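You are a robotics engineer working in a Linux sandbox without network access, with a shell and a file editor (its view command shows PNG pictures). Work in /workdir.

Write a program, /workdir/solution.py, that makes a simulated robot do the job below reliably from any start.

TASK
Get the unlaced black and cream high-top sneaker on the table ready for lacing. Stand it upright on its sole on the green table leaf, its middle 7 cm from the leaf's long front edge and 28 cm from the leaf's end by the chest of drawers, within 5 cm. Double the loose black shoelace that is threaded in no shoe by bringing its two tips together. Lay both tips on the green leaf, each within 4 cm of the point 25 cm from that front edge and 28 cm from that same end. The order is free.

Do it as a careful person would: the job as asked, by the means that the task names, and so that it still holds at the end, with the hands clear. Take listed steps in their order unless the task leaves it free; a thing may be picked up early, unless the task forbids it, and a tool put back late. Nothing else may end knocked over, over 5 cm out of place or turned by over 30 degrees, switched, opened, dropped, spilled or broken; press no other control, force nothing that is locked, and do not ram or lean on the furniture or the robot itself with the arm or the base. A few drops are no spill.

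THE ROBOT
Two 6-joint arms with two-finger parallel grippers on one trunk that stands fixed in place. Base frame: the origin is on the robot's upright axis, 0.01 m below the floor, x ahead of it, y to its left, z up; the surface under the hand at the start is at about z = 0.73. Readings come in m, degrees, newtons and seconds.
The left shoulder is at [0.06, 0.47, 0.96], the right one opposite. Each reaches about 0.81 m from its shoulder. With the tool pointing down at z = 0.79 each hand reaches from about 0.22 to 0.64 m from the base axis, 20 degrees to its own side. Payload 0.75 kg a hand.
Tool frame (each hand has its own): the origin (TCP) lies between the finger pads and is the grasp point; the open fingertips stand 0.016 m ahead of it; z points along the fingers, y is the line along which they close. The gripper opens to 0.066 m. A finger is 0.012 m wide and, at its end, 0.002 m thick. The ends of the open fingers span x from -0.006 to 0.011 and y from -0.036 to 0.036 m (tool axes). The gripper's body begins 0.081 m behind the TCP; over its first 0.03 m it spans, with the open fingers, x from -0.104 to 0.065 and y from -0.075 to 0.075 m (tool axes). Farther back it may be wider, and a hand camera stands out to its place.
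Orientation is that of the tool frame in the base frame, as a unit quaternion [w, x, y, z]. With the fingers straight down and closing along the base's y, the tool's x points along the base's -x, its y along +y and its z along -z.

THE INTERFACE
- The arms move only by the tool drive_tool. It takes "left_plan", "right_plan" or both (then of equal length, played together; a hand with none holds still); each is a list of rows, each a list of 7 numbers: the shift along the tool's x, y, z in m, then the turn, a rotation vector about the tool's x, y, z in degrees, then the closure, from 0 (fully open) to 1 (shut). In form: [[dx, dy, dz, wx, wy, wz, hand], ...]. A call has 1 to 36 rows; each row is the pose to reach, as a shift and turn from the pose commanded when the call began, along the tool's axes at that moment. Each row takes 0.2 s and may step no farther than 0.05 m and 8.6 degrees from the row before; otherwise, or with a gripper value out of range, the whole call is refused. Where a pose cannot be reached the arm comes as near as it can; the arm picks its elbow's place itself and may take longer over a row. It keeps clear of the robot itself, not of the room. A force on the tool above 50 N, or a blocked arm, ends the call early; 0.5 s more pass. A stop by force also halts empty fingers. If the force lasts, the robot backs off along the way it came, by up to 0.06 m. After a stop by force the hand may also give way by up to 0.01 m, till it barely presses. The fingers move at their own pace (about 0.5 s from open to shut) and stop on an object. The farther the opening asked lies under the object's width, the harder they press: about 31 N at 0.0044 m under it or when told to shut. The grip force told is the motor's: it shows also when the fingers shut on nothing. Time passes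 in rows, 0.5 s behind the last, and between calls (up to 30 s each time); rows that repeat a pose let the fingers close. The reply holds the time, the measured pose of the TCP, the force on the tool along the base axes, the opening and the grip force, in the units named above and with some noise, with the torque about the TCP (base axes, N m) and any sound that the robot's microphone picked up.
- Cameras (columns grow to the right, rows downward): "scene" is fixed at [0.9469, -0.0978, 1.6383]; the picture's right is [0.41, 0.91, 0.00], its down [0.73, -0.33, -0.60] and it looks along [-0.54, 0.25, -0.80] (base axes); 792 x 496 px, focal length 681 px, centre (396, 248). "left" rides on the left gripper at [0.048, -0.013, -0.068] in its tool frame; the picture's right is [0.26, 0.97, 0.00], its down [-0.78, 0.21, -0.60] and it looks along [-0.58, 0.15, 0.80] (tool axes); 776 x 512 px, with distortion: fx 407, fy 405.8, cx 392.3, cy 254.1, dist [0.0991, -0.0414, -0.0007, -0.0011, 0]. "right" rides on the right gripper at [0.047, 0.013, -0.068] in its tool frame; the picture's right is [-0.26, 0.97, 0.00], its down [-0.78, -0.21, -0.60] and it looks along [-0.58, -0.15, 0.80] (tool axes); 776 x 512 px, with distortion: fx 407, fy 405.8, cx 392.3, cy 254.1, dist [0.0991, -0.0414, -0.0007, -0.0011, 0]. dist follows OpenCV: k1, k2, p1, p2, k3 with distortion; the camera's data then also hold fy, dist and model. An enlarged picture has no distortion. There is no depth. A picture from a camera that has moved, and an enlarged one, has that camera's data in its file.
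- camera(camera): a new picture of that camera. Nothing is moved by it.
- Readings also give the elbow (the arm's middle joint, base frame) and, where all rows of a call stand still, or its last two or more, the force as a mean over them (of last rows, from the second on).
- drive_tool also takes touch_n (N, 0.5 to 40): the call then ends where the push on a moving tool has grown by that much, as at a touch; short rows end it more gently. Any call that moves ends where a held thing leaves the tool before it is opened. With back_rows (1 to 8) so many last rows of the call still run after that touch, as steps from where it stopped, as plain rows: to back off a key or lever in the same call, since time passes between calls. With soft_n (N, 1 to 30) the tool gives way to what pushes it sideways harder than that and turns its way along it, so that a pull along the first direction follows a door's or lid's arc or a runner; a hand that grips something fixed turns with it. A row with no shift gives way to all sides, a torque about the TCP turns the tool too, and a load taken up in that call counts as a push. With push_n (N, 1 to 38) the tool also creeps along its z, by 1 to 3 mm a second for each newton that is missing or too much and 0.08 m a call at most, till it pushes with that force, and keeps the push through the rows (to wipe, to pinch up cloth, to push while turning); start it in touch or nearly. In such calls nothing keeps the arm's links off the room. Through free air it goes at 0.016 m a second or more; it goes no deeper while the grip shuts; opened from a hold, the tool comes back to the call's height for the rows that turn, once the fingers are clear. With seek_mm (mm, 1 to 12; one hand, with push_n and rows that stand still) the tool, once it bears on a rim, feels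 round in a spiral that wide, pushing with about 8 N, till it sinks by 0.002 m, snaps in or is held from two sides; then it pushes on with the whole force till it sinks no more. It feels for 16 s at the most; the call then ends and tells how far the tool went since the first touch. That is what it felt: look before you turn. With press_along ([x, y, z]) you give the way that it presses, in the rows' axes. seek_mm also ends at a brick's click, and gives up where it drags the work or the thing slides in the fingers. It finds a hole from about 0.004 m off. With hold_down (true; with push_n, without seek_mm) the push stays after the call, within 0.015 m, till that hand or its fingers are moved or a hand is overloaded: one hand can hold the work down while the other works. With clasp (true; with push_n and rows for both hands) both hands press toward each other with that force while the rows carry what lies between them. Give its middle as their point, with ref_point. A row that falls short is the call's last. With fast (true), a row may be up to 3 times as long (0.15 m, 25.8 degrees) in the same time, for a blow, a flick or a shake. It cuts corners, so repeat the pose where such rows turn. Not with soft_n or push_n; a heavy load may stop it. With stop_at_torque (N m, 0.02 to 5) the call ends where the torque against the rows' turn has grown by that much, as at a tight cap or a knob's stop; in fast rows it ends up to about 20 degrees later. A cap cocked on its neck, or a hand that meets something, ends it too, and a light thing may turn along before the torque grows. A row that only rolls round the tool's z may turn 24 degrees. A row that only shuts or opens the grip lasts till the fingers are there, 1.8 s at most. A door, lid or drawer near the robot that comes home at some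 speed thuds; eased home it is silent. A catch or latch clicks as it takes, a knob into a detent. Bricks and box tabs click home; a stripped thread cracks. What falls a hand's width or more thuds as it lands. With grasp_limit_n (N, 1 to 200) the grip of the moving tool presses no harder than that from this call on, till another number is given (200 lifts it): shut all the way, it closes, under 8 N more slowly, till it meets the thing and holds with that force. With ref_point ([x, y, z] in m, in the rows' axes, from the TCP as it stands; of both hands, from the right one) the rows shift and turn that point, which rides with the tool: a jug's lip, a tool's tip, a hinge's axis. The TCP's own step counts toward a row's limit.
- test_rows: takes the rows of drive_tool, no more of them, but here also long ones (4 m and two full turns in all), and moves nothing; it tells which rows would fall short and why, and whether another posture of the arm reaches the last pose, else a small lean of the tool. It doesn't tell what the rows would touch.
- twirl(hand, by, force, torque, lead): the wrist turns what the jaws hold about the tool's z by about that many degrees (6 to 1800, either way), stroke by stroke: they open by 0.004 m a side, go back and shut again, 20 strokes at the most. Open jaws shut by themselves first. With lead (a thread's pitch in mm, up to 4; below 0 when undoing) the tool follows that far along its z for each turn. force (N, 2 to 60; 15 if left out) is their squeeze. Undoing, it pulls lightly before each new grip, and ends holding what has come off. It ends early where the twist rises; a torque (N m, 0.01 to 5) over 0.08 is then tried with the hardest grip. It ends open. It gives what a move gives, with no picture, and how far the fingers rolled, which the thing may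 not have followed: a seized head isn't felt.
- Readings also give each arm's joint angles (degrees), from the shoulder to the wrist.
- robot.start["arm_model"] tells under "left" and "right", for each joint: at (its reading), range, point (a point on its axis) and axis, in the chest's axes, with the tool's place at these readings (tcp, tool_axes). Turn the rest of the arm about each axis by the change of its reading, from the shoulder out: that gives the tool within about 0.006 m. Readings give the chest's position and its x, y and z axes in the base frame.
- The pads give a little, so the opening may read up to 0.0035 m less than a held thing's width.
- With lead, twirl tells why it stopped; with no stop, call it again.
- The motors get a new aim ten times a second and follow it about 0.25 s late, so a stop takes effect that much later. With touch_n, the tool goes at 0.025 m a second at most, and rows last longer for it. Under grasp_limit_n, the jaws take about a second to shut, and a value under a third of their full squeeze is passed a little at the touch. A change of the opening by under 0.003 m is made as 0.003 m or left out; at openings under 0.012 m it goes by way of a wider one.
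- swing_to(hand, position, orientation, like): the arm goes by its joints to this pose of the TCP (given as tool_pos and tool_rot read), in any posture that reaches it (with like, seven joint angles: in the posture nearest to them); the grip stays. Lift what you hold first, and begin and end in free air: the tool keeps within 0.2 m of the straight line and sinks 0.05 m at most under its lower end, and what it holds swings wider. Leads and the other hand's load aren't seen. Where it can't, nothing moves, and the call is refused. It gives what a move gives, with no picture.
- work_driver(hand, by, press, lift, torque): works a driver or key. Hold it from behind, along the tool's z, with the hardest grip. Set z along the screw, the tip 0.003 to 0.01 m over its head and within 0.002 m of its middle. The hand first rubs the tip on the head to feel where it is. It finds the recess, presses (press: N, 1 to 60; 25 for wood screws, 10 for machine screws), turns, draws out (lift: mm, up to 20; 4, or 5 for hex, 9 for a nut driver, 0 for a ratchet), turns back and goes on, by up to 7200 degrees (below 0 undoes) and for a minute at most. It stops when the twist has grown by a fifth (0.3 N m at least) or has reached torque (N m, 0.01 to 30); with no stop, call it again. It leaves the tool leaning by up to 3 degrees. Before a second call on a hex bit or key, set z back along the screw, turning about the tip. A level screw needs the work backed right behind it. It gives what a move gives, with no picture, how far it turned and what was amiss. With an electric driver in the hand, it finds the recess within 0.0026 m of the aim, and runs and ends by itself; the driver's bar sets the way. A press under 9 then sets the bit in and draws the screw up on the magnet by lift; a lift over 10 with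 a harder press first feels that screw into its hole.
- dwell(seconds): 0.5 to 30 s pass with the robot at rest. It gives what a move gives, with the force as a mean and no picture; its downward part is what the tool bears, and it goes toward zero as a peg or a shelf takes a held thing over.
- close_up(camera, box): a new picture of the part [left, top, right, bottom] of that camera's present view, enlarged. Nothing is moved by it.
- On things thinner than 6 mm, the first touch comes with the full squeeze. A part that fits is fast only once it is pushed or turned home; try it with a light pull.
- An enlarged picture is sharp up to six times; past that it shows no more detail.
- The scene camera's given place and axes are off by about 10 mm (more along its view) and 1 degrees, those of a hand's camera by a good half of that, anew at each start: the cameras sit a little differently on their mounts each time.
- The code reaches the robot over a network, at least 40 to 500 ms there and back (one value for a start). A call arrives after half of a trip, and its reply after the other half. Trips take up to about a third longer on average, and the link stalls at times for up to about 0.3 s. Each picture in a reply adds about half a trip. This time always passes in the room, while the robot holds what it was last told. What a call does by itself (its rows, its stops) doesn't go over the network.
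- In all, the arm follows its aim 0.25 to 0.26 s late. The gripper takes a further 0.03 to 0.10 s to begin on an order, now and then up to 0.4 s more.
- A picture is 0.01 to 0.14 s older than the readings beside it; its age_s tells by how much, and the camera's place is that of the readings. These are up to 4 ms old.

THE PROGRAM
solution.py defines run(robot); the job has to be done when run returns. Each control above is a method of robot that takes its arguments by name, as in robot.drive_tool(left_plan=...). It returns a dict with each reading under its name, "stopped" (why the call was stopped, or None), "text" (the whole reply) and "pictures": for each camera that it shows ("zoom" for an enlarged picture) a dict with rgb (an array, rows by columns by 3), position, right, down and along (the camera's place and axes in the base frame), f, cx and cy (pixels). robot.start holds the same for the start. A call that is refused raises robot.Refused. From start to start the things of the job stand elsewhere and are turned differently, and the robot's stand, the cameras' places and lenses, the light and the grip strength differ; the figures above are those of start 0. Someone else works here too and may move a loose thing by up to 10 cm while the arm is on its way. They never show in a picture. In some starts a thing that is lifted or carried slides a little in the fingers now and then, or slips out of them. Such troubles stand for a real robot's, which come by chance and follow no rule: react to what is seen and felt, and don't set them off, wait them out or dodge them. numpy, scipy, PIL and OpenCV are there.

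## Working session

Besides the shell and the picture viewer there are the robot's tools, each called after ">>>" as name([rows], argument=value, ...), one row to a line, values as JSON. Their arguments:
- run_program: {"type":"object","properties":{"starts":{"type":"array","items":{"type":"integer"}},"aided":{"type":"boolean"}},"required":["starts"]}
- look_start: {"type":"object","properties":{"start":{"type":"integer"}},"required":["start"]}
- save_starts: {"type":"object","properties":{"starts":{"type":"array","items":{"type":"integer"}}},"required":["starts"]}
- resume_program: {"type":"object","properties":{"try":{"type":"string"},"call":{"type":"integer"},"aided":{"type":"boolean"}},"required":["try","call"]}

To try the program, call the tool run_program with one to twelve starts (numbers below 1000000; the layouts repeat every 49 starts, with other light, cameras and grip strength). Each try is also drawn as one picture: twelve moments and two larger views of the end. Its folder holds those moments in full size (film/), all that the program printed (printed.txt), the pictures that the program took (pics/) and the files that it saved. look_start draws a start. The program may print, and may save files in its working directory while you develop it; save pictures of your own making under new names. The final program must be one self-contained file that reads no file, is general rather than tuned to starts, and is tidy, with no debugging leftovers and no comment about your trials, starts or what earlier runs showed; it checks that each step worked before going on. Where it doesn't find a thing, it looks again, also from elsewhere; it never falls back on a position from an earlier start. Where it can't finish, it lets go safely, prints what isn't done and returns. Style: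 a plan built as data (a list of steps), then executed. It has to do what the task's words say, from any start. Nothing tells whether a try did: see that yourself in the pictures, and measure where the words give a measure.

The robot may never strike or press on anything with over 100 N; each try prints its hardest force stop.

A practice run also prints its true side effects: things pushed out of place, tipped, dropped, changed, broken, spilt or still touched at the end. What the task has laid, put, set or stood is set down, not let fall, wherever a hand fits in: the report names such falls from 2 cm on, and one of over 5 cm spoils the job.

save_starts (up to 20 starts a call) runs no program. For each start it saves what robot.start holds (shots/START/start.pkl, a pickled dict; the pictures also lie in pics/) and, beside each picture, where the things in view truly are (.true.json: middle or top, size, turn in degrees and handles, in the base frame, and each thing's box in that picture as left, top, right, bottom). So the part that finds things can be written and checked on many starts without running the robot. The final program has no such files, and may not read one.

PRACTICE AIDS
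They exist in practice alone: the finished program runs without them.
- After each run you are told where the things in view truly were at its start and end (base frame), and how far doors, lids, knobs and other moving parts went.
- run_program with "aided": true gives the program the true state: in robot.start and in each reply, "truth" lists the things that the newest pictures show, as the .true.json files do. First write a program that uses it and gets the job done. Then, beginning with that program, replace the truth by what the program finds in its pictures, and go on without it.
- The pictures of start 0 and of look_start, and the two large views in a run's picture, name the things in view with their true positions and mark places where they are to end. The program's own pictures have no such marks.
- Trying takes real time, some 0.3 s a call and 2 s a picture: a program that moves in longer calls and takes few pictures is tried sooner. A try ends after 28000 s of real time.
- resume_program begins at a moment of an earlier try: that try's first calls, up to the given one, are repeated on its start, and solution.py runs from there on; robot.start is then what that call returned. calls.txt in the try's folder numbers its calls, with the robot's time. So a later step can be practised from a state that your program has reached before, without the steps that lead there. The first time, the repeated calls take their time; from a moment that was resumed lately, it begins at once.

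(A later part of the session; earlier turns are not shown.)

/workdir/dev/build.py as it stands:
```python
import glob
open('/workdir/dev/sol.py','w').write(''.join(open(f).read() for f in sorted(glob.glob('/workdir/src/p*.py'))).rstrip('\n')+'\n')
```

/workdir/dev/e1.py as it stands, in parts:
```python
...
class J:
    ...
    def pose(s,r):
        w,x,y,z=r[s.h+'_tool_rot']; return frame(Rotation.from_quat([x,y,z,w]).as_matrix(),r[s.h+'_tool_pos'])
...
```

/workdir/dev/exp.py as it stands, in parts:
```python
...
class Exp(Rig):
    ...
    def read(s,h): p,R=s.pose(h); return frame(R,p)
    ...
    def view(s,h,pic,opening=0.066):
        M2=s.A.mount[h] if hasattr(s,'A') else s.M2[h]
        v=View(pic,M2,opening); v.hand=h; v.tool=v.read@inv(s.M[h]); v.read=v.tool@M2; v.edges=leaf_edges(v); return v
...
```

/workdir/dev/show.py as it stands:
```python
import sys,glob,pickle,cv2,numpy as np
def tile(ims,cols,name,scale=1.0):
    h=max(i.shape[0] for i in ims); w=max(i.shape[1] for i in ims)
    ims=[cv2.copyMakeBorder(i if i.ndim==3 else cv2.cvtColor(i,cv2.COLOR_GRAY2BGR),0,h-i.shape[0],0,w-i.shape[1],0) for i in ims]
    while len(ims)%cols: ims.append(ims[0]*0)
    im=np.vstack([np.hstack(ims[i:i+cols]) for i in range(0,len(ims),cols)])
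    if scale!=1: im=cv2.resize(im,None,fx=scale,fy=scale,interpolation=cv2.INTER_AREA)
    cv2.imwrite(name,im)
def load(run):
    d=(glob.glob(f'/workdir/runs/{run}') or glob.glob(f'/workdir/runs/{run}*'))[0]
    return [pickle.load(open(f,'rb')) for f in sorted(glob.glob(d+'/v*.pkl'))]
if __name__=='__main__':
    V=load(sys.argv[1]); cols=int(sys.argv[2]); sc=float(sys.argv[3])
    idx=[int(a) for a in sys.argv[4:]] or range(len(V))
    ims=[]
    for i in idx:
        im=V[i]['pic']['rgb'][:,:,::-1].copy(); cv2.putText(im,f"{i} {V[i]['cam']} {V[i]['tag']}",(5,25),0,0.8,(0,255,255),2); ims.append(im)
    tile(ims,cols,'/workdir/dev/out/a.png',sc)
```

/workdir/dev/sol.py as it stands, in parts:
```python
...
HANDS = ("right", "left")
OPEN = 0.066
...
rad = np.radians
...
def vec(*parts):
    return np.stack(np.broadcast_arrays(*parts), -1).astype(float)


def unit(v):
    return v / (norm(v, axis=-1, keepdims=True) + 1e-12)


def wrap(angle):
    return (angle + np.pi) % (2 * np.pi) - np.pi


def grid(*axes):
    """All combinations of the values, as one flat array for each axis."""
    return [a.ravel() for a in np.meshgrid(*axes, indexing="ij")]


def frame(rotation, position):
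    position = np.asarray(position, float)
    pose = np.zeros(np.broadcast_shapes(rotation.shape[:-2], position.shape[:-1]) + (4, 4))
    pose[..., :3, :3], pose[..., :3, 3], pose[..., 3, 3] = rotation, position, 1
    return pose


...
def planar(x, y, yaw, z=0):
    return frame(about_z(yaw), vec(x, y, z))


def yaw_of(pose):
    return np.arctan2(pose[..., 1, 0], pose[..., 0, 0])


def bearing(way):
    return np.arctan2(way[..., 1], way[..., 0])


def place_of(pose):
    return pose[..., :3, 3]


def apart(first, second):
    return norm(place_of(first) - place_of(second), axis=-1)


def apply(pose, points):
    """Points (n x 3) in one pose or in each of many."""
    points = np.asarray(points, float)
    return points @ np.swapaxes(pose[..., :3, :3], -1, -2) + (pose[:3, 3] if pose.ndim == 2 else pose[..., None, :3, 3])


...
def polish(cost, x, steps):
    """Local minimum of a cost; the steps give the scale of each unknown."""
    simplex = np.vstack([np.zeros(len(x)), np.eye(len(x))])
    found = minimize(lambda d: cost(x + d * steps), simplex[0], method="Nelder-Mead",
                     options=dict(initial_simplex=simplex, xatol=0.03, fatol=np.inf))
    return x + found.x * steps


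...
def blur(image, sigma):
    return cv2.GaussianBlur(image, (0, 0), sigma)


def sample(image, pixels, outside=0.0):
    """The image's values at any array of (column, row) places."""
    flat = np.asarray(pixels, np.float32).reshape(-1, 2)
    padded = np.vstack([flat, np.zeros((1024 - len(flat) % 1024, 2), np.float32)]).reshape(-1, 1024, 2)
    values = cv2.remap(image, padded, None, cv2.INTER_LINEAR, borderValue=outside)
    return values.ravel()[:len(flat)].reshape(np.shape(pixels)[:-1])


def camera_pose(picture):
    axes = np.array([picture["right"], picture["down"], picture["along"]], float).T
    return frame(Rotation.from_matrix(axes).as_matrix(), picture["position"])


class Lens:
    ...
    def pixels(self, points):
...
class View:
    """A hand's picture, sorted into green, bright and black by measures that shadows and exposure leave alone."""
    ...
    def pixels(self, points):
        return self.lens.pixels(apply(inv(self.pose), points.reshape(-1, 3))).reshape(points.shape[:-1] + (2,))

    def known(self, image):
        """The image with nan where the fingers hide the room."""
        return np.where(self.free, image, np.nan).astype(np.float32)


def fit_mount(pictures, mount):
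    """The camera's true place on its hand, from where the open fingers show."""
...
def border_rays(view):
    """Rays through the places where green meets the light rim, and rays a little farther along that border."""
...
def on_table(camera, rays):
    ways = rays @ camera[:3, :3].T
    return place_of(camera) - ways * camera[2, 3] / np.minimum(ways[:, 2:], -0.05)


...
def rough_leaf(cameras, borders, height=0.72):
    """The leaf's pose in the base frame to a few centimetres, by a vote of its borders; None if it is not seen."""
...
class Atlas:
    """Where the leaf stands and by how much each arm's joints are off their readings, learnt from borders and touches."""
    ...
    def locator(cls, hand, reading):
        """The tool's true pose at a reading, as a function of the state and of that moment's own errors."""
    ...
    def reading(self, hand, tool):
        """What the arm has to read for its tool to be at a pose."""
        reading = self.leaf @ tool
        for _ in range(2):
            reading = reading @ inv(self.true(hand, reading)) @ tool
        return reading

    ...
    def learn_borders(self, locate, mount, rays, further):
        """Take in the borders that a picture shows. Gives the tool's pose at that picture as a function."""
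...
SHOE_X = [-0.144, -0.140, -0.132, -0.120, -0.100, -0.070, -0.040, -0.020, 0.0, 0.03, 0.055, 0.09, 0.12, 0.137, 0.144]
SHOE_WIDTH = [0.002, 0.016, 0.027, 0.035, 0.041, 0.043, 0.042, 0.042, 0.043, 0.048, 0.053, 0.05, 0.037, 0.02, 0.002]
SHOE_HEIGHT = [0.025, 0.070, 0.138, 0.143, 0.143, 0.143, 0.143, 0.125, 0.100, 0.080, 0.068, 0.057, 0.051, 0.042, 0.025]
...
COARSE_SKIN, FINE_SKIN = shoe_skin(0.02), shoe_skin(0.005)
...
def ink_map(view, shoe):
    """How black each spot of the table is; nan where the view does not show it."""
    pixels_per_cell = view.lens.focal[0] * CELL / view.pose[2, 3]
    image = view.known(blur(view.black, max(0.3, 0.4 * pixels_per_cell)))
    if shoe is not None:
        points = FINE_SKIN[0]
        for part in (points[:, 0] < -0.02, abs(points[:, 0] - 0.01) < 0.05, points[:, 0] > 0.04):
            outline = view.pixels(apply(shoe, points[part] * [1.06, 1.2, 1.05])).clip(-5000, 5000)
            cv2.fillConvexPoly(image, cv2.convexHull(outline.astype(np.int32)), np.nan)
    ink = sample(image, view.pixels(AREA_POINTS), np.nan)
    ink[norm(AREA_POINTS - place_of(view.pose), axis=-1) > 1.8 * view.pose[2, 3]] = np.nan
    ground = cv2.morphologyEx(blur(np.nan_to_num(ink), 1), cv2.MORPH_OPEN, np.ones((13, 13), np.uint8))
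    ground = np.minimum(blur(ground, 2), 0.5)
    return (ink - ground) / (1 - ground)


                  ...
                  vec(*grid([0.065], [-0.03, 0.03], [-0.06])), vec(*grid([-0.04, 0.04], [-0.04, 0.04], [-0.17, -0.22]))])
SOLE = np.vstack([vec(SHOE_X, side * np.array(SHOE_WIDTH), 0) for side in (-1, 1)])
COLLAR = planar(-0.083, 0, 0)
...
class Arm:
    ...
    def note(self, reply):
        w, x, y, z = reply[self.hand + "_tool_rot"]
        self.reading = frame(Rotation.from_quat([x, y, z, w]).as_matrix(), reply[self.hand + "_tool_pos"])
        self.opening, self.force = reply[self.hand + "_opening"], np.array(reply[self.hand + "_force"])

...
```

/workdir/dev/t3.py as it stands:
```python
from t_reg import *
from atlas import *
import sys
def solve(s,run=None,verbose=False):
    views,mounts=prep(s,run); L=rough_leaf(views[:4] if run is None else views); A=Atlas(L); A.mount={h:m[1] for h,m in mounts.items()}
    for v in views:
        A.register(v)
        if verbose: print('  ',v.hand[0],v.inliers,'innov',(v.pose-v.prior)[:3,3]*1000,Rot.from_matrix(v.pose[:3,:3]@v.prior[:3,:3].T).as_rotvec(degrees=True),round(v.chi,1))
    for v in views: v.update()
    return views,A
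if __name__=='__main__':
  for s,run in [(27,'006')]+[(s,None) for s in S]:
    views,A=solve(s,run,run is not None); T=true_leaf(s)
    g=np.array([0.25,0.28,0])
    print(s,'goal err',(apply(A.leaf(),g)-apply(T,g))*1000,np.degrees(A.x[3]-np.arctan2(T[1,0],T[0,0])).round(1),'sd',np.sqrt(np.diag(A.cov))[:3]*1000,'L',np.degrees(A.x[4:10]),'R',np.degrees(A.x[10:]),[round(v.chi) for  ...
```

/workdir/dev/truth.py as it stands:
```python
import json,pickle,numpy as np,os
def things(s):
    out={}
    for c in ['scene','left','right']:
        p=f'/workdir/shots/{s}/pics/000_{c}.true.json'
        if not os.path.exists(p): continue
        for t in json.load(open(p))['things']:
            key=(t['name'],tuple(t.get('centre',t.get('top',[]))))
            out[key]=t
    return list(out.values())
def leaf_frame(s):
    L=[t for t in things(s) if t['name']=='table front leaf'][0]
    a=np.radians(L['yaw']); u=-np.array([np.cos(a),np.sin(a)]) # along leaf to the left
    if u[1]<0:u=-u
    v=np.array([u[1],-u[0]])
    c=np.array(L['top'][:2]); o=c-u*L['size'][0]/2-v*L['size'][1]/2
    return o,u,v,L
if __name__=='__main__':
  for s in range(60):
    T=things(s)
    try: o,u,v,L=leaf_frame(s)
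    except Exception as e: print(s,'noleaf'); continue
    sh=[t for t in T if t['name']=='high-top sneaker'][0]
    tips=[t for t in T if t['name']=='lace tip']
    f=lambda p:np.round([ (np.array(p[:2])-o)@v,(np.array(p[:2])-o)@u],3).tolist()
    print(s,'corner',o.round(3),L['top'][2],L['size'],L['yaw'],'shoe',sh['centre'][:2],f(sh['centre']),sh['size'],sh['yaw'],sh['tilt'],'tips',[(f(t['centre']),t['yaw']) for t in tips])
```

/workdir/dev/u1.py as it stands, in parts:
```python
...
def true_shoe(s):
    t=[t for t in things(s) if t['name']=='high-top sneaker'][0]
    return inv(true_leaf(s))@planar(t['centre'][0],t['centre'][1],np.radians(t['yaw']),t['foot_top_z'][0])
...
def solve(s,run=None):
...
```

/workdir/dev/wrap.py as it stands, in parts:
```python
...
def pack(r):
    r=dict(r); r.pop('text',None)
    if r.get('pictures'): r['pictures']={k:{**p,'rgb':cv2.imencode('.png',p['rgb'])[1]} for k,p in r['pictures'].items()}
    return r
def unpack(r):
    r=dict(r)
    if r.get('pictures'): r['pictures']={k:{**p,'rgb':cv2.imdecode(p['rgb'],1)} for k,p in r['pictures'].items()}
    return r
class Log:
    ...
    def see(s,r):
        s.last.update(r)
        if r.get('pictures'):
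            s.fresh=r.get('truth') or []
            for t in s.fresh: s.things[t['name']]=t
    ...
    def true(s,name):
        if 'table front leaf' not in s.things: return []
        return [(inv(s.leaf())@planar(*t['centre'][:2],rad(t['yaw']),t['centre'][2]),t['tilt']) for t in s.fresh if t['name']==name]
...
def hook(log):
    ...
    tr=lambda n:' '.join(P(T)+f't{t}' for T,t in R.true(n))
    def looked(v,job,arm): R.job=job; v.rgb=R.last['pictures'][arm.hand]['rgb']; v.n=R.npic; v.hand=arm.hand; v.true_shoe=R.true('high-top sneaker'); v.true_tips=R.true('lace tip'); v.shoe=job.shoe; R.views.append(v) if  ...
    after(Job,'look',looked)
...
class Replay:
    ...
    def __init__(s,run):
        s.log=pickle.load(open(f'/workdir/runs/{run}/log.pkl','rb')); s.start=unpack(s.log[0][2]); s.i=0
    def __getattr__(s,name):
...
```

```bash
cd /workdir/dev; cat > v2.py <<'E'
import sys,io,os,pickle
import wrap
from wrap import *
from show import tile
def views_of(run):
    """views with poses, rebuilt from the log without running the job's logic"""
    f=f'/workdir/runs/{run}/views.pkl'
    log=pickle.load(open(f'/workdir/runs/{run}/log.pkl','rb')); st=unpack(log[0][2]); M={}; recs=[]; op={h:OPEN for h in HANDS}; L=Log.__new__(Log); L.things={}; L.last={}; L.see(st)
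    for i,(n,kw,r) in enumerate(log):
        for h in HANDS: op[h]=r.get(h+'_opening',op[h])
        if n=='camera' and kw['camera']!='scene':
            r=unpack(r); L.see(r); recs.append((kw['camera'],r['pictures'][kw['camera']],op[kw['camera']],L.true('high-top sneaker'),L.true('lace tip'),i))
    G={}
    for h in HANDS:
        w,x,y,z=st[h+'_tool_rot']; G[h]=inv(frame(Rotation.from_quat([x,y,z,w]).as_matrix(),st[h+'_tool_pos']))@camera_pose(st['pictures'][h])
        M[h]=fit_mount([st['pictures'][h]]+[r[1] for r in recs[:4] if r[0]==h],G[h])
    V=[]
    for n,(h,p,o,ts,tt,i) in enumerate(recs):
        v=View(p,M[h],o); v.hand=h; v.rgb=p['rgb']; v.n=n+1; v.call=i; v.mount=M[h]; v.reading=camera_pose(p)@inv(G[h]); v.b=border_rays(v); v.true=planar(*ts[0][0][:2,3],yaw_of(ts[0][0])) if ts else None; v.tips=tt; V.append(v)
    A=Atlas(rough_leaf([v.reading@v.mount for v in V[:4]],[v.b for v in V[:4]]))
    fs=[A.learn_borders(A.locator(v.hand,v.reading),v.mount,*v.b) for v in V[:4]]
    for v,g in zip(V,fs): v.pose=g()@v.mount
    def more():
        yield from V[:4]
        for v in V[4:]: v.pose=A.learn_borders(A.locator(v.hand,v.reading),v.mount,*v.b)()@v.mount; yield v
    return more(),A,L
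def dots(im,v,Sh,col=None):
    P,Ar,C=FINE_SKIN[:3]; f=((apply(inv(Sh),place_of(v.pose))-P)*Ar).sum(1)>0
    for q,c in zip(v.pixels(apply(Sh,P))[f].astype(int),C[f]): cv2.circle(im,tuple(map(int,q.clip(-9,2000))),1,col or ((0,0,255) if c else (0,255,0)),-1)
if __name__=='__main__':
    ims=[]
    for a in sys.argv[3:]:
        run,ns=a.split(':'); ns=[int(n) for n in ns.split(',')]
        for v in views_of(run)[0]:
            if v.n in ns:
                im=(255*(v.rgb[:,:,::-1]/255.)**0.7).astype(np.uint8).copy()
                if v.true is not None: dots(im,v,v.true)
                cv2.putText(im,f'{run} p{v.n}',(5,25),0,0.8,(0,255,255),2); ims.append(im)
            if v.n==max(ns): break
    tile(ims,int(sys.argv[1]),'/workdir/dev/out/a.png',float(sys.argv[2]))
E
python3 v2.py 3 0.8 020_start1:6,7 020_start28:5,6 020_start20:6,7
```

```text
(no output)
```

View /workdir/dev/out/a.png

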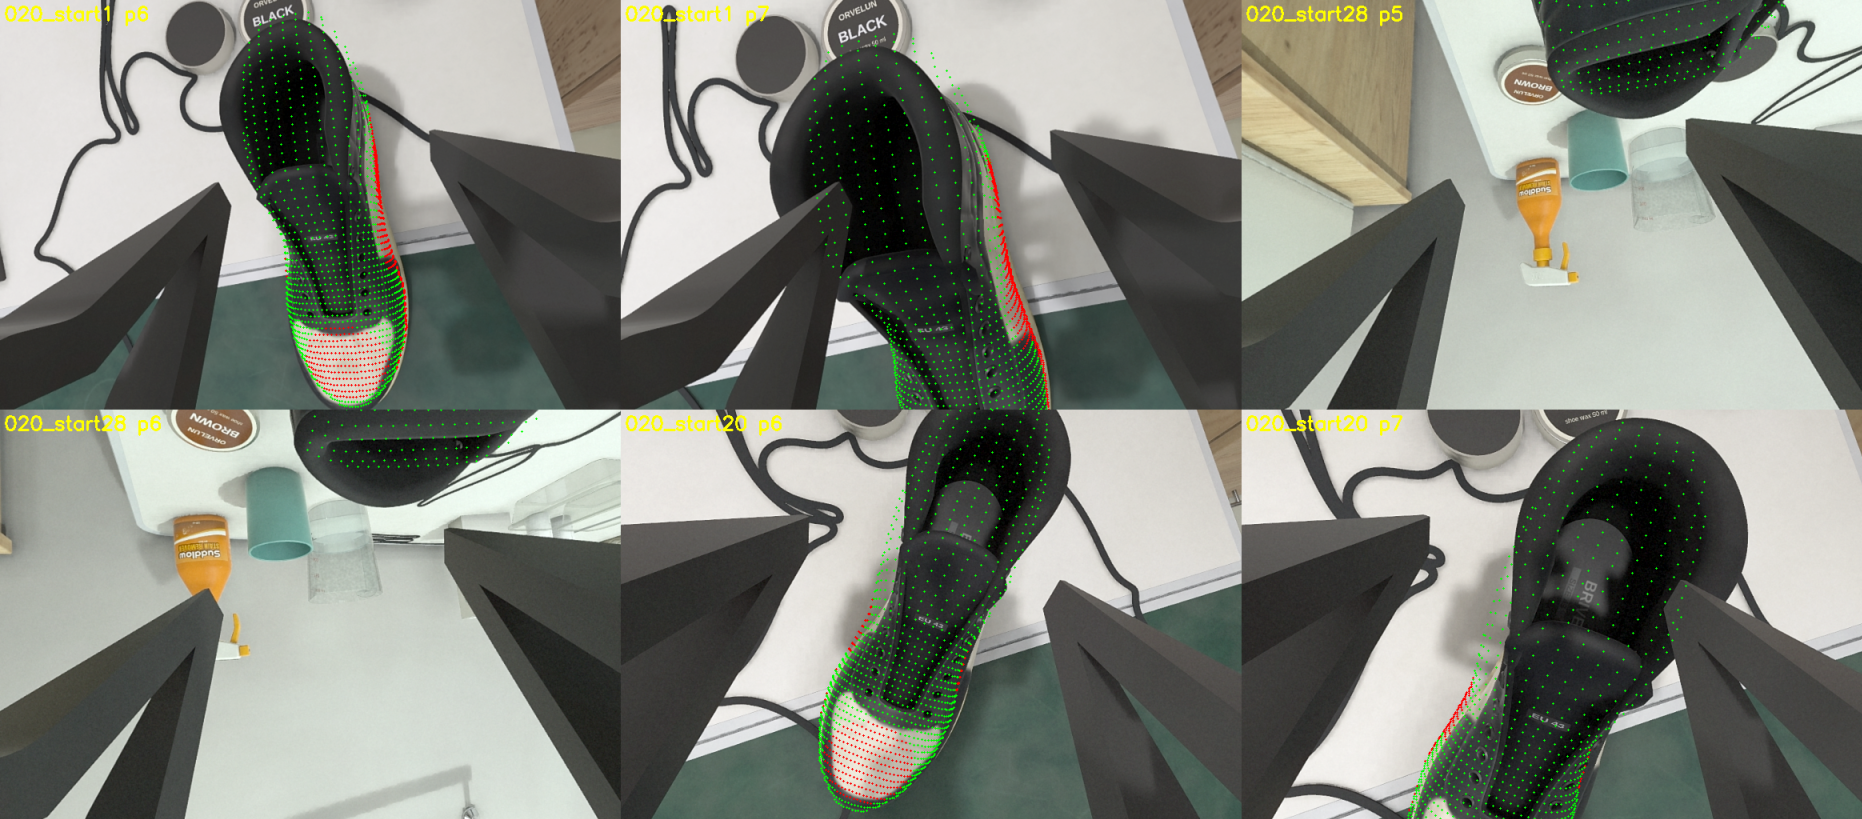

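```bash
cd /workdir/dev; cat > m0.py <<'E'
# collect views with true shoe poses
from v2 import *
import glob,u1
out=[]
def keep(v,T,tag):
    c=v.pixels(apply(T,[[-0.08,0,0.12]]))[0]
    if not(0<c[0]<v.lens.shape[1] and -50<c[1]<v.lens.shape[0]): return
    rel=inv(T)@v.pose
    if any(o['tag'].split(':')[0]==tag.split(':')[0] and apart(o['rel'],rel)<0.02 for o in out): return
    out.append(dict(tag=tag,rel=rel,png=cv2.imencode('.png',v.rgb)[1],lens=v.lens,pose=v.pose,true=T,mount=v.mount,hand=v.hand))
for f in sorted(glob.glob('/workdir/runs/0[12]*/log.pkl')):
    run=f.split('/')[-2]
    if run<'011': continue
    try:
        for v in views_of(run)[0]:
            if v.true is not None: keep(v,v.true,f'{run}:{v.n}')
            if v.n>32: break
    except Exception as e: print(run,repr(e))
print(len(out))
pickle.dump(out,open('/tmp/views.pkl','wb'))
from truth import things
print(np.array([[t['size'] for t in things(s) if t['name']=='high-top sneaker'][0] for s in range(49)]).T.round(3)[0])
E
time python3 m0.py; sed -n 1,40p carve.py | cut -c1-160 | head -5
```

```text
140
[0.3 0.3 0.3 0.3 0.3 0.3 0.3 0.3 0.3 0.3 0.3 0.3 0.3 0.3 0.3 0.3 0.3 0.3 0.3 0.3 0.3 0.3 0.3 0.3 0.3 0.3 0.3 0.3 0.3 0.3 0.3 0.3 0.3 0.3 0.3 0.3 0.3 0.3 0.3 0.3 0.3 0.3 0.3 0.3 0.3 0.3 0.3 0.3 0.3]
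from t3 import *
from truth import things
from scipy import ndimage as ndi
def scene_view(p):
    v=View.__new__(View); v.pic=p; v.lens=Lens(p); v.rgb=rgb=blur(p['rgb'].astype(np.float32),0.7); v.lum=rgb.mean(2); log=np.log(rgb+4)
real	0m39.275s
user	0m38.301s
sys	0m1.127s
```

```bash
cd /workdir/dev; cat > m1.py <<'E'
from sol import *
import pickle
from show import tile
from truth import things
S=np.array([[t['size'] for t in things(s) if t['name']=='high-top sneaker'][0] for s in range(49)]); print(S.min(0),S.max(0))
V=pickle.load(open('/tmp/views.pkl','rb'))
xs=np.arange(-0.17,0.17,0.001); ys=np.arange(-0.075,0.075,0.001); zs=np.array([0.06,0.08,0.1,0.11,0.12,0.127,0.134,0.14,0.145,0.15])
P=vec(*np.meshgrid(zs,ys,xs,indexing='ij'))[...,::-1]; num=np.zeros(P.shape[:-1]); den=num.copy()
zz=np.arange(0.16,0.01,-0.001); Q=vec(*np.meshgrid([-0.033,0.0,0.033,0.018,-0.018],zz,xs,indexing='ij'))[...,[2,0,1]]; P=np.concatenate([P,Q[:,:150]]); num=np.zeros(P.shape[:-1]); den=num.copy()
for o in V:
    l=o['lens']; pic=dict(rgb=cv2.imdecode(o['png'],1),f=l.focal[0],fy=l.focal[1],cx=l.centre[0],cy=l.centre[1],dist=l.distortion); v=View(pic,o['mount']); v.pose=o['rel']
    shoe=np.maximum(v.black*np.clip(1.5-v.yellow/0.15,0,1)>0.5,(v.yellow>0.1)&(v.yellow<0.3)&(v.green<0.4)&(v.green>-0.3)).astype(np.float32)
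    s=sample(v.known(shoe),v.pixels(P),np.nan); w=1/norm(o['rel'][:3,3]-[-0.05,0,0.1]); num+=w*np.nan_to_num(s); den+=w*np.isfinite(s)
F=num/np.maximum(den,1); ims=[]
for k,f in enumerate(F):
    im=cv2.applyColorMap((np.clip((f-0.6)/0.4,0,1)*255).astype(np.uint8),cv2.COLORMAP_JET); im=cv2.resize(im,None,fx=1.6,fy=1.6)
    for x in np.arange(-0.16,0.17,0.02):
        for y in (np.arange(-0.06,0.07,0.02)+0.075 if k<10 else np.arange(0,0.15,0.02)): cv2.circle(im,(int((x+0.17)*1600),int(y*1600)),2 if abs(x)<1e-6 or abs(x+0.1)<1e-6 else 1,(255,255,255),-1)
    cv2.putText(im,f'z{zs[k]}' if k<10 else f'y{Q[k-10,0,0,1]}',(440,20),0,0.6,(255,255,255),2); ims.append(im)
tile(ims,3,'out/a.png',1)
E
python3 m1.py
```

```text
[0.288 0.107 0.151] [0.288 0.107 0.151]
```

View /workdir/dev/out/a.png

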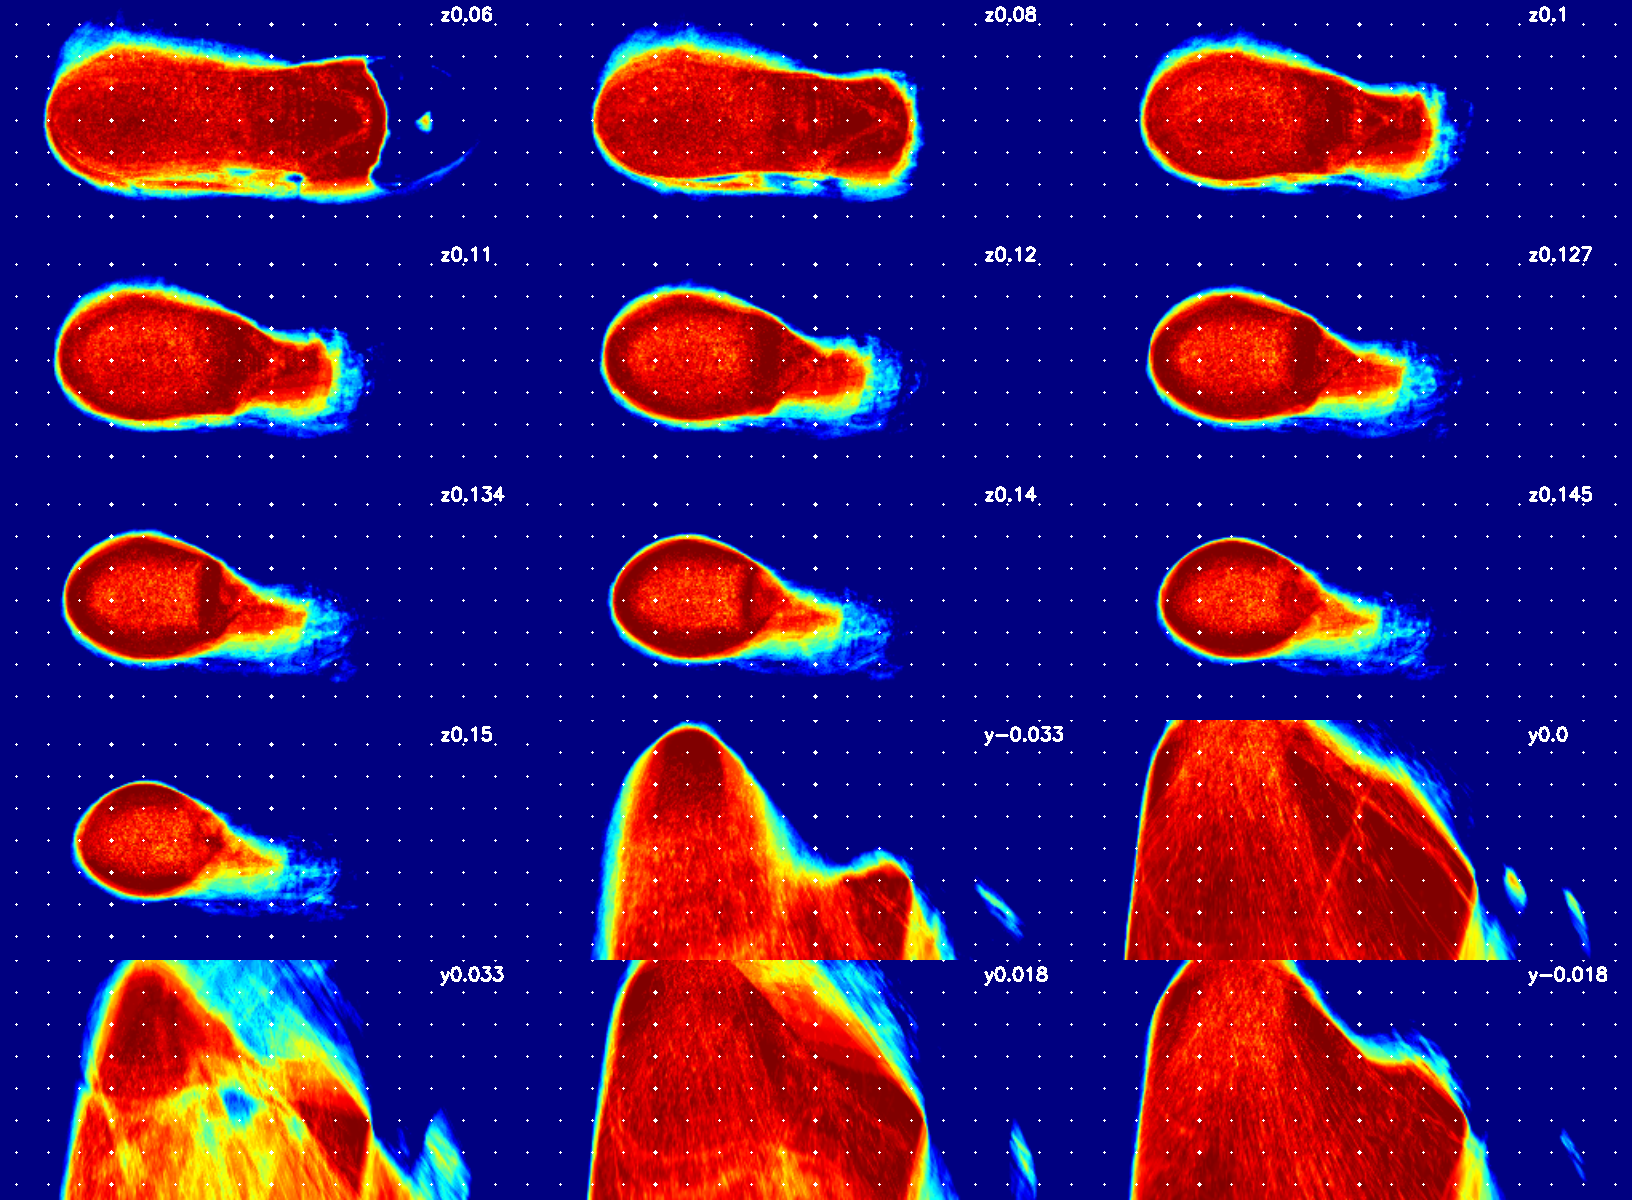

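```bash
cd /workdir/dev; ls ../runs/007_start0 | head; cat >> m0.py <<'E'
E
sed -i '/^from truth import things/,$d' m0.py
python3 - <<'E'
s=open('m0.py').read()
s=s.replace("print(len(out))","""for s in u1.S:
    try:
        T=u1.true_shoe(s); T[2,3]=0
        for k,v in enumerate(u1.solve(s)[0]): v.mount=v.m; keep(v,T,f'007_{s}:{k+1}')
    except Exception as e: print(s,repr(e))
print(len(out))""").replace('/tmp/views.pkl','/tmp/views.pkl')
open('m0.py','w').write(s)
s=open('u1.py').read(); s=s.replace("v.hand=h;","v.hand=h; v.m=M2[h];"); open('u1.py','w').write(s)
E
python3 m0.py; cat > m2.py <<'E'
from sol import *
import pickle,time
from show import tile
np.set_printoptions(precision=3,suppress=True,linewidth=200)
def load():
    out=[]
    for o in pickle.load(open('/tmp/views.pkl','rb')):
        l=o['lens']; pic=dict(rgb=cv2.imdecode(o['png'],1),f=l.focal[0],fy=l.focal[1],cx=l.centre[0],cy=l.centre[1],dist=l.distortion); v=View(pic,o['mount']); v.pose=o['pose']; v.true=o['true']; v.tag=o['tag']; v.rgb=pic['rgb']; v.rel=o['rel']
        yield v
X=np.array([-144,-138,-131,-122,-105,-80,-55,-35,-15,10,35,60,90,120,137,144])/1000
def mesh(p,n=40):
    w,h,m,pw=p[:,:,None]; a=np.linspace(0,np.pi,n); r=(abs(np.cos(a))**pw+np.sin(a).clip(0)**pw)**(-1/pw)
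    return vec(X[:,None],m+w*r*np.cos(a),h*r*np.sin(a))
if __name__=='__main__':
    D=[]
    for v in load():
        rays=v.lens.rays(vec(*np.meshgrid(np.arange(0,v.lens.shape[1],8),np.arange(0,v.lens.shape[0],8))).reshape(-1,2)); t=on_table(v.pose,rays)
        on=cv2.resize(((t[:,0]>0.01)&(t[:,0]<0.8)&(t[:,1]>0.01)).reshape(-1,len(range(0,v.lens.shape[1],8))).astype(np.float32),v.lens.shape[::-1])>0.99
        shoe=np.clip(v.black+v.bright*np.clip((v.yellow-0.06)/0.08,0,1),0,1); s=(2*shoe-1)*v.free*on
        s=np.where(s>0,s,s*1.3); d=norm(v.rel[:3,3]-[-0.05,0,0.1]); v.pose=v.rel
        q=v.pixels(vec(*grid([-0.15,0,0.15],[-0.06,0.06],[0,0.16]))); lo=np.maximum(q.min(0),0).astype(int); hi=np.minimum(q.max(0),v.lens.shape[::-1]).astype(int); k=min(1,d/0.4)
        crop=cv2.resize(s[lo[1]:hi[1],lo[0]:hi[0]].astype(np.float32),None,fx=k,fy=k,interpolation=cv2.INTER_AREA); D.append((v.lens,inv(v.rel),crop,lo,k))
    def score(p):
        M=mesh(p); tot=0
        for lens,T,crop,lo,k in D:
            q=(((lens.pixels(M@T[:3,:3].T+T[:3,3])-lo+0.5)*k-0.5).clip(-2000,2000)*16).astype(np.int32); m=np.zeros(crop.shape,np.uint8)
            for i in range(len(X)-1): cv2.fillConvexPoly(m,cv2.convexHull(q[i:i+2].reshape(-1,2)),1,8,4)
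            tot+=cv2.mean(crop,m)[0]*cv2.countNonZero(m)
        return tot/len(D)-3e5*(np.diff(p[2],2)**2).sum()-1e5*((p[:2]-p0[:2])**2).sum()-8*(np.diff(np.log(p[3]))**2).sum()
    p=p0=np.array([np.interp(X,SHOE_X,SHOE_WIDTH),np.interp(X,SHOE_X,SHOE_HEIGHT),0*X,np.interp(X,[-0.06,0],[8,2.6])]); best=score(p); print(best)
    for step in (0.003,0.003,0.002,0.002,0.001,0.001,0.001):
        for a in range(4):
            for i in range(1,len(X)-1) if a<2 else range(len(X)):
                for sg in (1,-1):
                    n=p.copy(); n[a,i]+=sg*step*(1 if a<3 else 100*p[a,i])
                    if n[1].max()>0.1515 or n[0].max()>0.054: continue
                    sc=score(n)
                    if sc>best: best,p=sc,n; break
        print(best,flush=True)
    print((X*1000).round()); print((p[:3]*1000).round()); print(p[3].round(1)); np.save('/workdir/dev/shape.npy',p)
E
time python3 m2.py
```

```text
calls.txt
film.png
printed.txt
solution.py
v00_right.pkl
v01_right.pkl
v02_left.pkl
v03_left.pkl
v04_scene.pkl
181
9719.88720238908
10108.005530489412
10173.052613154228
10207.989082455471
10226.39952807537
10255.05040234188
10267.333606247967
10271.84122792122
[-144. -138. -131. -122. -105.  -80.  -55.  -35.  -15.   10.   35.   60.   90.  120.  137.  144.]
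[[  2.  23.  29.  35.  40.  42.  39.  39.  40.  46.  51.  54.  51.  38.  22.   2.]
 [ 25.  86. 135. 146. 151. 151. 147. 139. 122.  92.  77.  65.  56.  50.  40.  25.]
 [ -0.  -0.  -1.  -1.  -1.  -1.   1.   3.   4.   4.   3.   0.  -2.  -3.  -3.  -3.]]
[ 2.6  2.3  1.8  2.9  6.6 12.2  9.8  4.3  2.8  2.3  2.6  2.6  2.3  2.6  2.6  2.6]
real	0m40.141s
user	0m39.354s
sys	0m0.244s
```

```bash
cd /workdir/dev; cat > m3.py <<'E'
from m2 import *
p=np.load('shape.npy')
def sec(x): return [np.interp(x,X,r) for r in p]
def inside(P):
    w,h,m,pw=sec(P[...,0]); return (abs(P[...,0])<0.144)&((abs(P[...,1]-m)/w)**pw+(abs(P[...,2])/h)**pw<1)
xs=np.arange(-0.144,0.144,0.002); ims=[]; sets=[]
for side in (-1,1):
    z,x=np.meshgrid(np.arange(0.15,0,-0.002),xs,indexing='ij'); w,h,m,pw=sec(x); sets.append((vec(x,m+side*w*np.clip(1-(z/h)**pw,0,1)**(1/pw),z),z<h))
y,x=np.meshgrid(np.arange(-0.074,0.075,0.002),xs,indexing='ij'); w,h,m,pw=sec(x); sets.append((vec(x,y,h*np.clip(1-(abs(y-m)/w)**pw,0,1)**(1/pw)),abs(y-m)<w))
P=np.array([s[0] for s in sets]); ok=np.array([s[1] for s in sets]); N=unit(np.cross(np.gradient(P,axis=1),np.gradient(P,axis=2))); N*=np.sign(N[...,1]*np.array([-1,1,0])[:,None,None]+N[...,2]*np.array([0,0,1])[:,None,None])[...,None]
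num=np.zeros(P.shape); den=np.zeros(P.shape[:-1])
for v in load():
    v.pose=v.rel; t=unit(place_of(v.rel)-P); f=np.clip((t*N).sum(-1)-0.15,0,1)**2*~inside(P+t*np.linspace(0.015,0.15,6)[:,None,None,None,None]).any(0); q=v.pixels(P)
    c=np.stack([sample(v.known(i),q,np.nan) for i in (v.bright*np.clip(1.5-v.yellow/0.12,0,1),np.clip(v.bright+0.5*v.green.clip(0,1),0,1),np.maximum(v.bright,np.clip(v.yellow/0.15-0.5,0,1)))],-1)
    f=f*np.isfinite(c[...,0]); num+=f[...,None]*np.nan_to_num(c); den+=f
for k,im in enumerate(num/(den[...,None]+1e-6)):
    im=np.where(ok[k][...,None],im,[0.5,0,0]); im=cv2.resize((im*255).astype(np.uint8),None,fx=4,fy=4)
    for x in np.arange(-0.14,0.15,0.02):
        for y in (np.arange(0.01,0.15,0.02) if k<2 else np.arange(0.014,0.15,0.02)): cv2.circle(im,(int((x+0.144)*2000),int(y*2000)),3 if abs(x)<1e-6 else 1,(0,0,255),-1)
    ims.append(im)
tile(ims,3,'out/a.png',1)
E
python3 m3.py
```

```text
(no output)
```

View /workdir/dev/out/a.png

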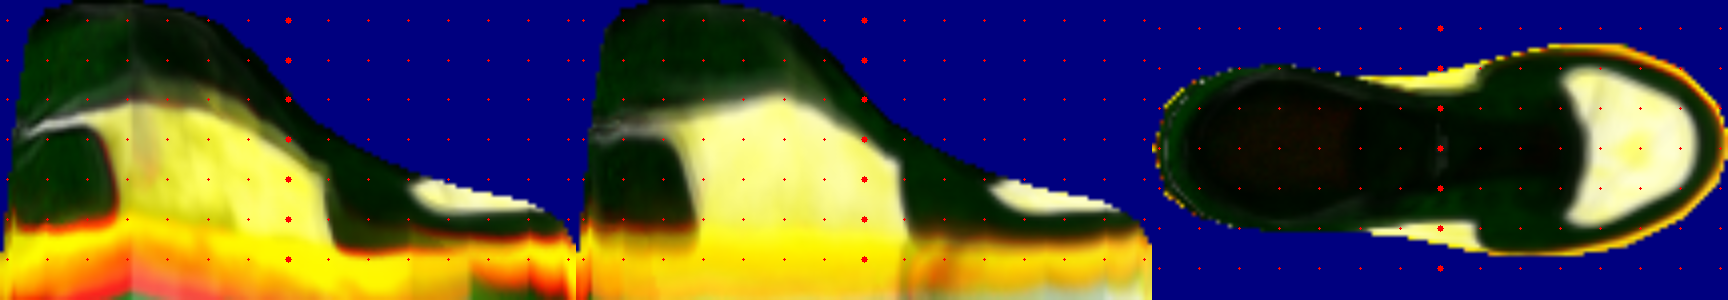

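```bash
cd /workdir/dev; cp sol.py sol_old.py; cat > ../src/p2_things.py <<'E'
# ---------------------------------------------------------------- the sneaker

# Its cross sections in its own frame (x toward the toe, from its middle): half width, height, middle and squareness.
SHOE_X, SHOE_WIDTH, SHOE_HEIGHT, SHOE_MIDDLE = 0.001 * np.array([
    [-144, -138, -131, -122, -105, -80, -55, -35, -15, 10, 35, 60, 90, 120, 137, 144],
    [2, 21, 28, 34, 40, 42, 40, 39, 40, 46, 51, 54, 51, 38, 22, 2],
    [25, 84, 134, 145, 151, 151, 147, 139, 122, 92, 77, 65, 56, 50, 40, 25],
    [0, 0, -1, -1, -1, -1, 1, 3, 4, 4, 3, 0, -2, -3, -3, -3]])
SHOE_POWER = [2.6, 2.3, 2, 3, 6.6, 12, 10, 4.3, 2.8, 2.4, 2.6, 2.6, 2.4, 2.6, 2.6, 2.6]
SHOE_BOXES = [((-0.144, -0.044, 0), (-0.025, 0.044, 0.15)), ((-0.025, -0.044, 0), (0.005, 0.044, 0.125)),
              ((0.005, -0.052, 0), (0.05, 0.052, 0.098)), ((0.05, -0.052, 0), (0.144, 0.052, 0.068))]
COLLAR = planar(-0.08, 0, 0)
Skin = namedtuple("Skin", "points areas cream")


def shoe_section(x):
    return [np.interp(x, SHOE_X, column) for column in (SHOE_WIDTH, SHOE_HEIGHT, SHOE_MIDDLE, SHOE_POWER)]


def in_shoe(points):
    x, y, z = np.moveaxis(points, -1, 0)
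    width, height, middle, power = shoe_section(x)
    return abs((y - middle) / width) ** power + abs(z / height) ** power < 1


def evenly(curve, count):
    """Points at equal distances along a curve."""
    way = np.r_[0, np.cumsum(norm(np.diff(curve, axis=0), axis=1))]
    return vec(*[np.interp(np.linspace(0, way[-1], count), way, column) for column in curve.T])


def shoe_skin(step):
    """Points on the sneaker, their outward normals scaled by area, and which of them are cream."""
    cos, sin = np.cos(np.linspace(0, np.pi, 90)), np.sin(np.linspace(0, np.pi, 90))
    mesh = []
    for x in evenly(vec(SHOE_X, SHOE_WIDTH), int(0.36 / step))[:, 0]:
        width, height, middle, power = shoe_section(x)
        radius = (abs(cos) ** power + abs(sin) ** power) ** (-1 / power)
        mesh.append(evenly(vec(x, middle + width * radius * cos, height * radius * sin), int(0.3 / step)))
    mesh = np.array(mesh)
    points = ((mesh[1:, 1:] + mesh[:-1, 1:] + mesh[1:, :-1] + mesh[:-1, :-1]) / 4).reshape(-1, 3)
    areas = np.cross(mesh[:-1, 1:] - mesh[1:, :-1], mesh[1:, 1:] - mesh[:-1, :-1]).reshape(-1, 3) / 2
    x, _, z = points.T
    side = (x > -0.088) & (x < 0.02) & (z < np.interp(x, [-0.088, -0.045, 0.02], [0.096, 0.101, 0.068]))
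    cap = (x > 0.069) & (x < 0.128) & (z > 0.044)
    return Skin(points, areas, (z < 0.033) | side | cap)


COARSE_SKIN, FINE_SKIN = shoe_skin(0.02), shoe_skin(0.005)


def unhidden(view, shoe):
    """The skin without what the sneaker itself hides from a view."""
    points = FINE_SKIN.points
    sight = unit(apply(inv(shoe), place_of(view.pose)) - points) * np.linspace(0.03, 0.18, 6)[:, None, None]
    shown = ~in_shoe(points + 0.003 * unit(FINE_SKIN.areas) + sight).any(0)
    return Skin(*[part[shown] for part in FINE_SKIN])


def shoe_match(view, images, poses, skin):
    """The solid angle in which a view agrees with the sneaker at each pose, less that in which it does not; and that seen."""
    towards = apply(inv(poses), place_of(view.pose)[None]) - skin.points
    facing = np.maximum((towards * skin.areas).sum(-1), 0) / norm(towards, axis=-1) ** 3
    pixels = view.pixels(apply(poses, skin.points))
    agreement = np.empty(facing.shape, np.float32)
    for image, part in zip(images, (~skin.cream, skin.cream)):
        agreement[..., part] = sample(image, pixels[..., part, :], np.nan)
    return np.nansum(facing * agreement, -1), (facing * ~skin.cream * np.isfinite(agreement)).sum(-1)


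def shoe_images(view, sigma):
    black = view.black * np.clip(1.5 - view.yellow / 0.15, 0, 1)
    not_cream = np.clip(black + np.clip(view.green, 0, 1), 0, 1)
    return [view.known(blur(image, sigma)) for image in (np.minimum(3 * black - 1, 1), -not_cream)]


def find_shoe(views, xs, ys, yaws, expected=None):
    """The upright sneaker's pose among these places, how well it fits (1 at best), and the solid angle seen of its black.
    What the views leave open is settled by the expected pose."""
    def total(images, poses, skins):
        return np.sum([shoe_match(view, pair, poses, skin) for view, pair, skin in zip(views, images, skins)], 0)

    def merit(images, poses, skins):
        score = total(images, poses, skins)[0]
        if expected is None:
            return score
        off = apart(poses, expected) ** 2 + apart(poses @ COLLAR, expected @ COLLAR) ** 2
        return score * (1 - 0.3 * off / (off + 0.03 ** 2))

    places = vec(*grid(xs, ys, yaws))
    rough, sharp = [[shoe_images(view, sigma / view.pose[2, 3]) for view in views] for sigma in (2.2, 0.8)]
    scores = np.concatenate([merit(rough, planar(*part.T), [COARSE_SKIN] * len(views))
                             for part in np.array_split(places, 1 + len(places) // 2000)])
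    fits = []
    for _ in range(3):
        fit = places[scores.argmax()]
        scores[(norm(places[:, :2] - fit[:2], axis=1) < 0.03) & (abs(wrap(places[:, 2] - fit[2])) < 0.6)] = -np.inf
        for step in (0.008, 0.003):
            skins = [unhidden(view, planar(*fit)) for view in views]
            fit = polish(lambda p: -merit(sharp, planar(*p), skins), fit, step * np.array([1, 1, 10]))
        fits.append((merit(sharp, planar(*fit), skins), *total(sharp, planar(*fit), skins), fit))
    _, score, seen, fit = max(fits, key=lambda entry: entry[0])
    return planar(*fit), score / max(seen, 1e-3), seen


E
sed -i '/^COLLAR = planar(-0.083/d; s/SOLE = np.vstack(\[vec(SHOE_X, side \* np.array(SHOE_WIDTH), 0)/SOLE = np.vstack([vec(SHOE_X, side * SHOE_WIDTH, 0)/' ../src/p4_plan.py; sed -i 's/FINE_SKIN\[0\]/FINE_SKIN.points/' ../src/*.py; python3 build.py
cat > m4.py <<'E'
from m2 import *
import sol_old,sol,sys
rng=np.random.default_rng(0); E={'old':[],'new':[]}; groups={}
def err(T,S): D=inv(T@COLLAR)@S@COLLAR; return np.r_[D[:2,3]*1000,np.degrees(yaw_of(D))]
np.set_printoptions(precision=1)
for v in load():
    d=norm(v.rel[:3,3]-[-0.08,0,0.14]); run,n=v.tag.split(':')
    if int(n)<=4: groups.setdefault(run,[]).append(v)
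    if d>0.27 or v.pose[2,3]<0.18 or v.pose[2,3]>0.42: continue
    S=v.true@planar(*rng.normal(0,[0.004,0.004,0.03])); x,y,yaw=*S[:2,3],yaw_of(S); g=[v],x+np.linspace(-0.03,0.03,7),y+np.linspace(-0.03,0.03,7),yaw+rad(np.linspace(-15,15,7))
    if 'old' in sys.argv: E['old'].append(err(v.true,sol_old.find_shoe(*g)[0]))
    r=find_shoe(*g,S); e=err(v.true,r[0]); E['new'].append(e)
    if norm(e[:2])>6 or r[1]<0.6 or r[2]<0.1: print(v.tag,f'd {d:.2f} fit {r[1]:.2f} seen {r[2]:.2f}',e)
for k,e in E.items():
    if e: print(k,len(e),np.mean(e,0),np.std(e,0),np.percentile(norm(np.array(e)[:,:2],axis=1),[50,90,100]))
E={'old':[],'new':[]}; t=time.time(); F=[]
for run,vs in groups.items():
    g=vs,np.arange(0.04,0.56,0.02),np.arange(0,0.52,0.02),rad(np.arange(0,360,15))
    if 'old' in sys.argv: E['old'].append(err(vs[0].true,sol_old.find_shoe(*g)[0]))
    r=find_shoe(*g); E['new'].append(err(vs[0].true,r[0])); F.append(r[1:])
for k,e in E.items():
    if e: print(k,len(e),np.mean(e,0),np.std(e,0),np.percentile(norm(np.array(e)[:,:2],axis=1),[50,90,100]))
print(np.min(F,0)*100,np.max(F,0)*100,(time.time()-t)/len(groups))
E
time python3 m4.py old
```

```text
011_start28:5 d 0.19 fit 0.95 seen 0.12 [ -1.4 -10.5   8.6]
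015_start28:18 d 0.13 fit 0.87 seen 0.36 [-6.9 -1.9  2.7]
015_start28:24 d 0.13 fit 0.91 seen 0.34 [-5.8  2.4 -2.4]
015_start28:29 d 0.18 fit 0.96 seen 0.10 [-0.4 -2.3  8.6]
020_start1:12 d 0.21 fit 0.92 seen 0.06 [-4.  -2.9  0.8]
020_start20:5 d 0.18 fit 0.87 seen 0.34 [-5.7  3.8 -0.1]
020_start20:7 d 0.12 fit 0.93 seen 0.50 [-7.5  2.8  0.2]
020_start28:5 d 0.19 fit 0.98 seen 0.12 [-2.3 -6.6  1.8]
020_start28:6 d 0.16 fit 0.94 seen 0.10 [ -2.3 -13.7  13. ]
old 42 [-3.1 -7.8  1.6] [11.9 13.7 10.4] [ 7.2 21.4 78. ]
new 42 [-0.7 -2.   1. ] [2.9 3.4 2.8] [ 4.1  7.  13.9]
old 26 [-2.8  0.1 -0.4] [2.3 5.4 1.7] [ 5.6  9.1 11.4]
new 26 [-1.1 -0.7  0.1] [1.9 2.2 0.8] [1.6 5.5 7.1]
[74.2 16.7] [86.2 28.6] 3.732890532566951
real	1m57.402s
user	3m22.047s
sys	0m0.817s
```

```bash
cd /workdir/dev; cat > m5.py <<'E'
from m2 import *
vs=[]
for v in load():
    c=v.rel[:3,3]-[-0.08,0,0.14]; v.el=np.degrees(np.arcsin(c[2]/norm(c))); v.az=np.degrees(bearing(c)); v.d=norm(c); v.pose=v.rel; q=v.pixels(np.array([[-0.08,0,0.14]]))[0]
    if 40<q[1]<420 and 60<q[0]<700 and v.free[int(q[1]),int(q[0])]: vs.append(v)
vs.sort(key=lambda v:v.el); ch=[]
for v in vs:
    if all(abs(wrap(rad(v.az-o.az)))>0.5 or abs(v.el-o.el)>20 for o in ch): ch.append(v)
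ims=[]
for v in ch[:8]:
    c=np.array([-0.075,0,0.125]); n=unit(place_of(v.rel)-c); r=unit(np.cross([0,0,1],n)); u=np.cross(n,r)
    a,b=np.meshgrid(np.linspace(-0.085,0.085,400),np.linspace(0.065,-0.065,306)); q=v.pixels(c+a[...,None]*r+b[...,None]*u).astype(np.float32)
    im=cv2.remap((255*np.clip(v.rgb[:,:,::-1]/140.,0,1)**0.7).astype(np.uint8),q,None,cv2.INTER_LINEAR)
    t=np.linspace(0,2*np.pi,25)
    for P,col in ((vec(-0.079-0.045*np.cos(t),0.032*np.sin(t)-0.001,0.143),(0,255,0)),(vec(-0.042,np.linspace(-0.02,0.02,5),0.143),(0,0,255))):
        w=P-place_of(v.rel); H=place_of(v.rel)+w*(((c-place_of(v.rel))@n)/(w@n))[:,None]-c
        for x,y in zip(H@r,H@u): cv2.circle(im,(int(200+x/0.085*200),int(153-y/0.065*153)),2,col,-1)
    cv2.putText(im,f'el{v.el:.0f} az{v.az:.0f} d{v.d:.2f}',(5,20),0,0.6,(0,255,255),2); ims.append(im)
tile(ims,4,'out/a.png',1)
E
python3 m5.py
```

```text
(no output)
```

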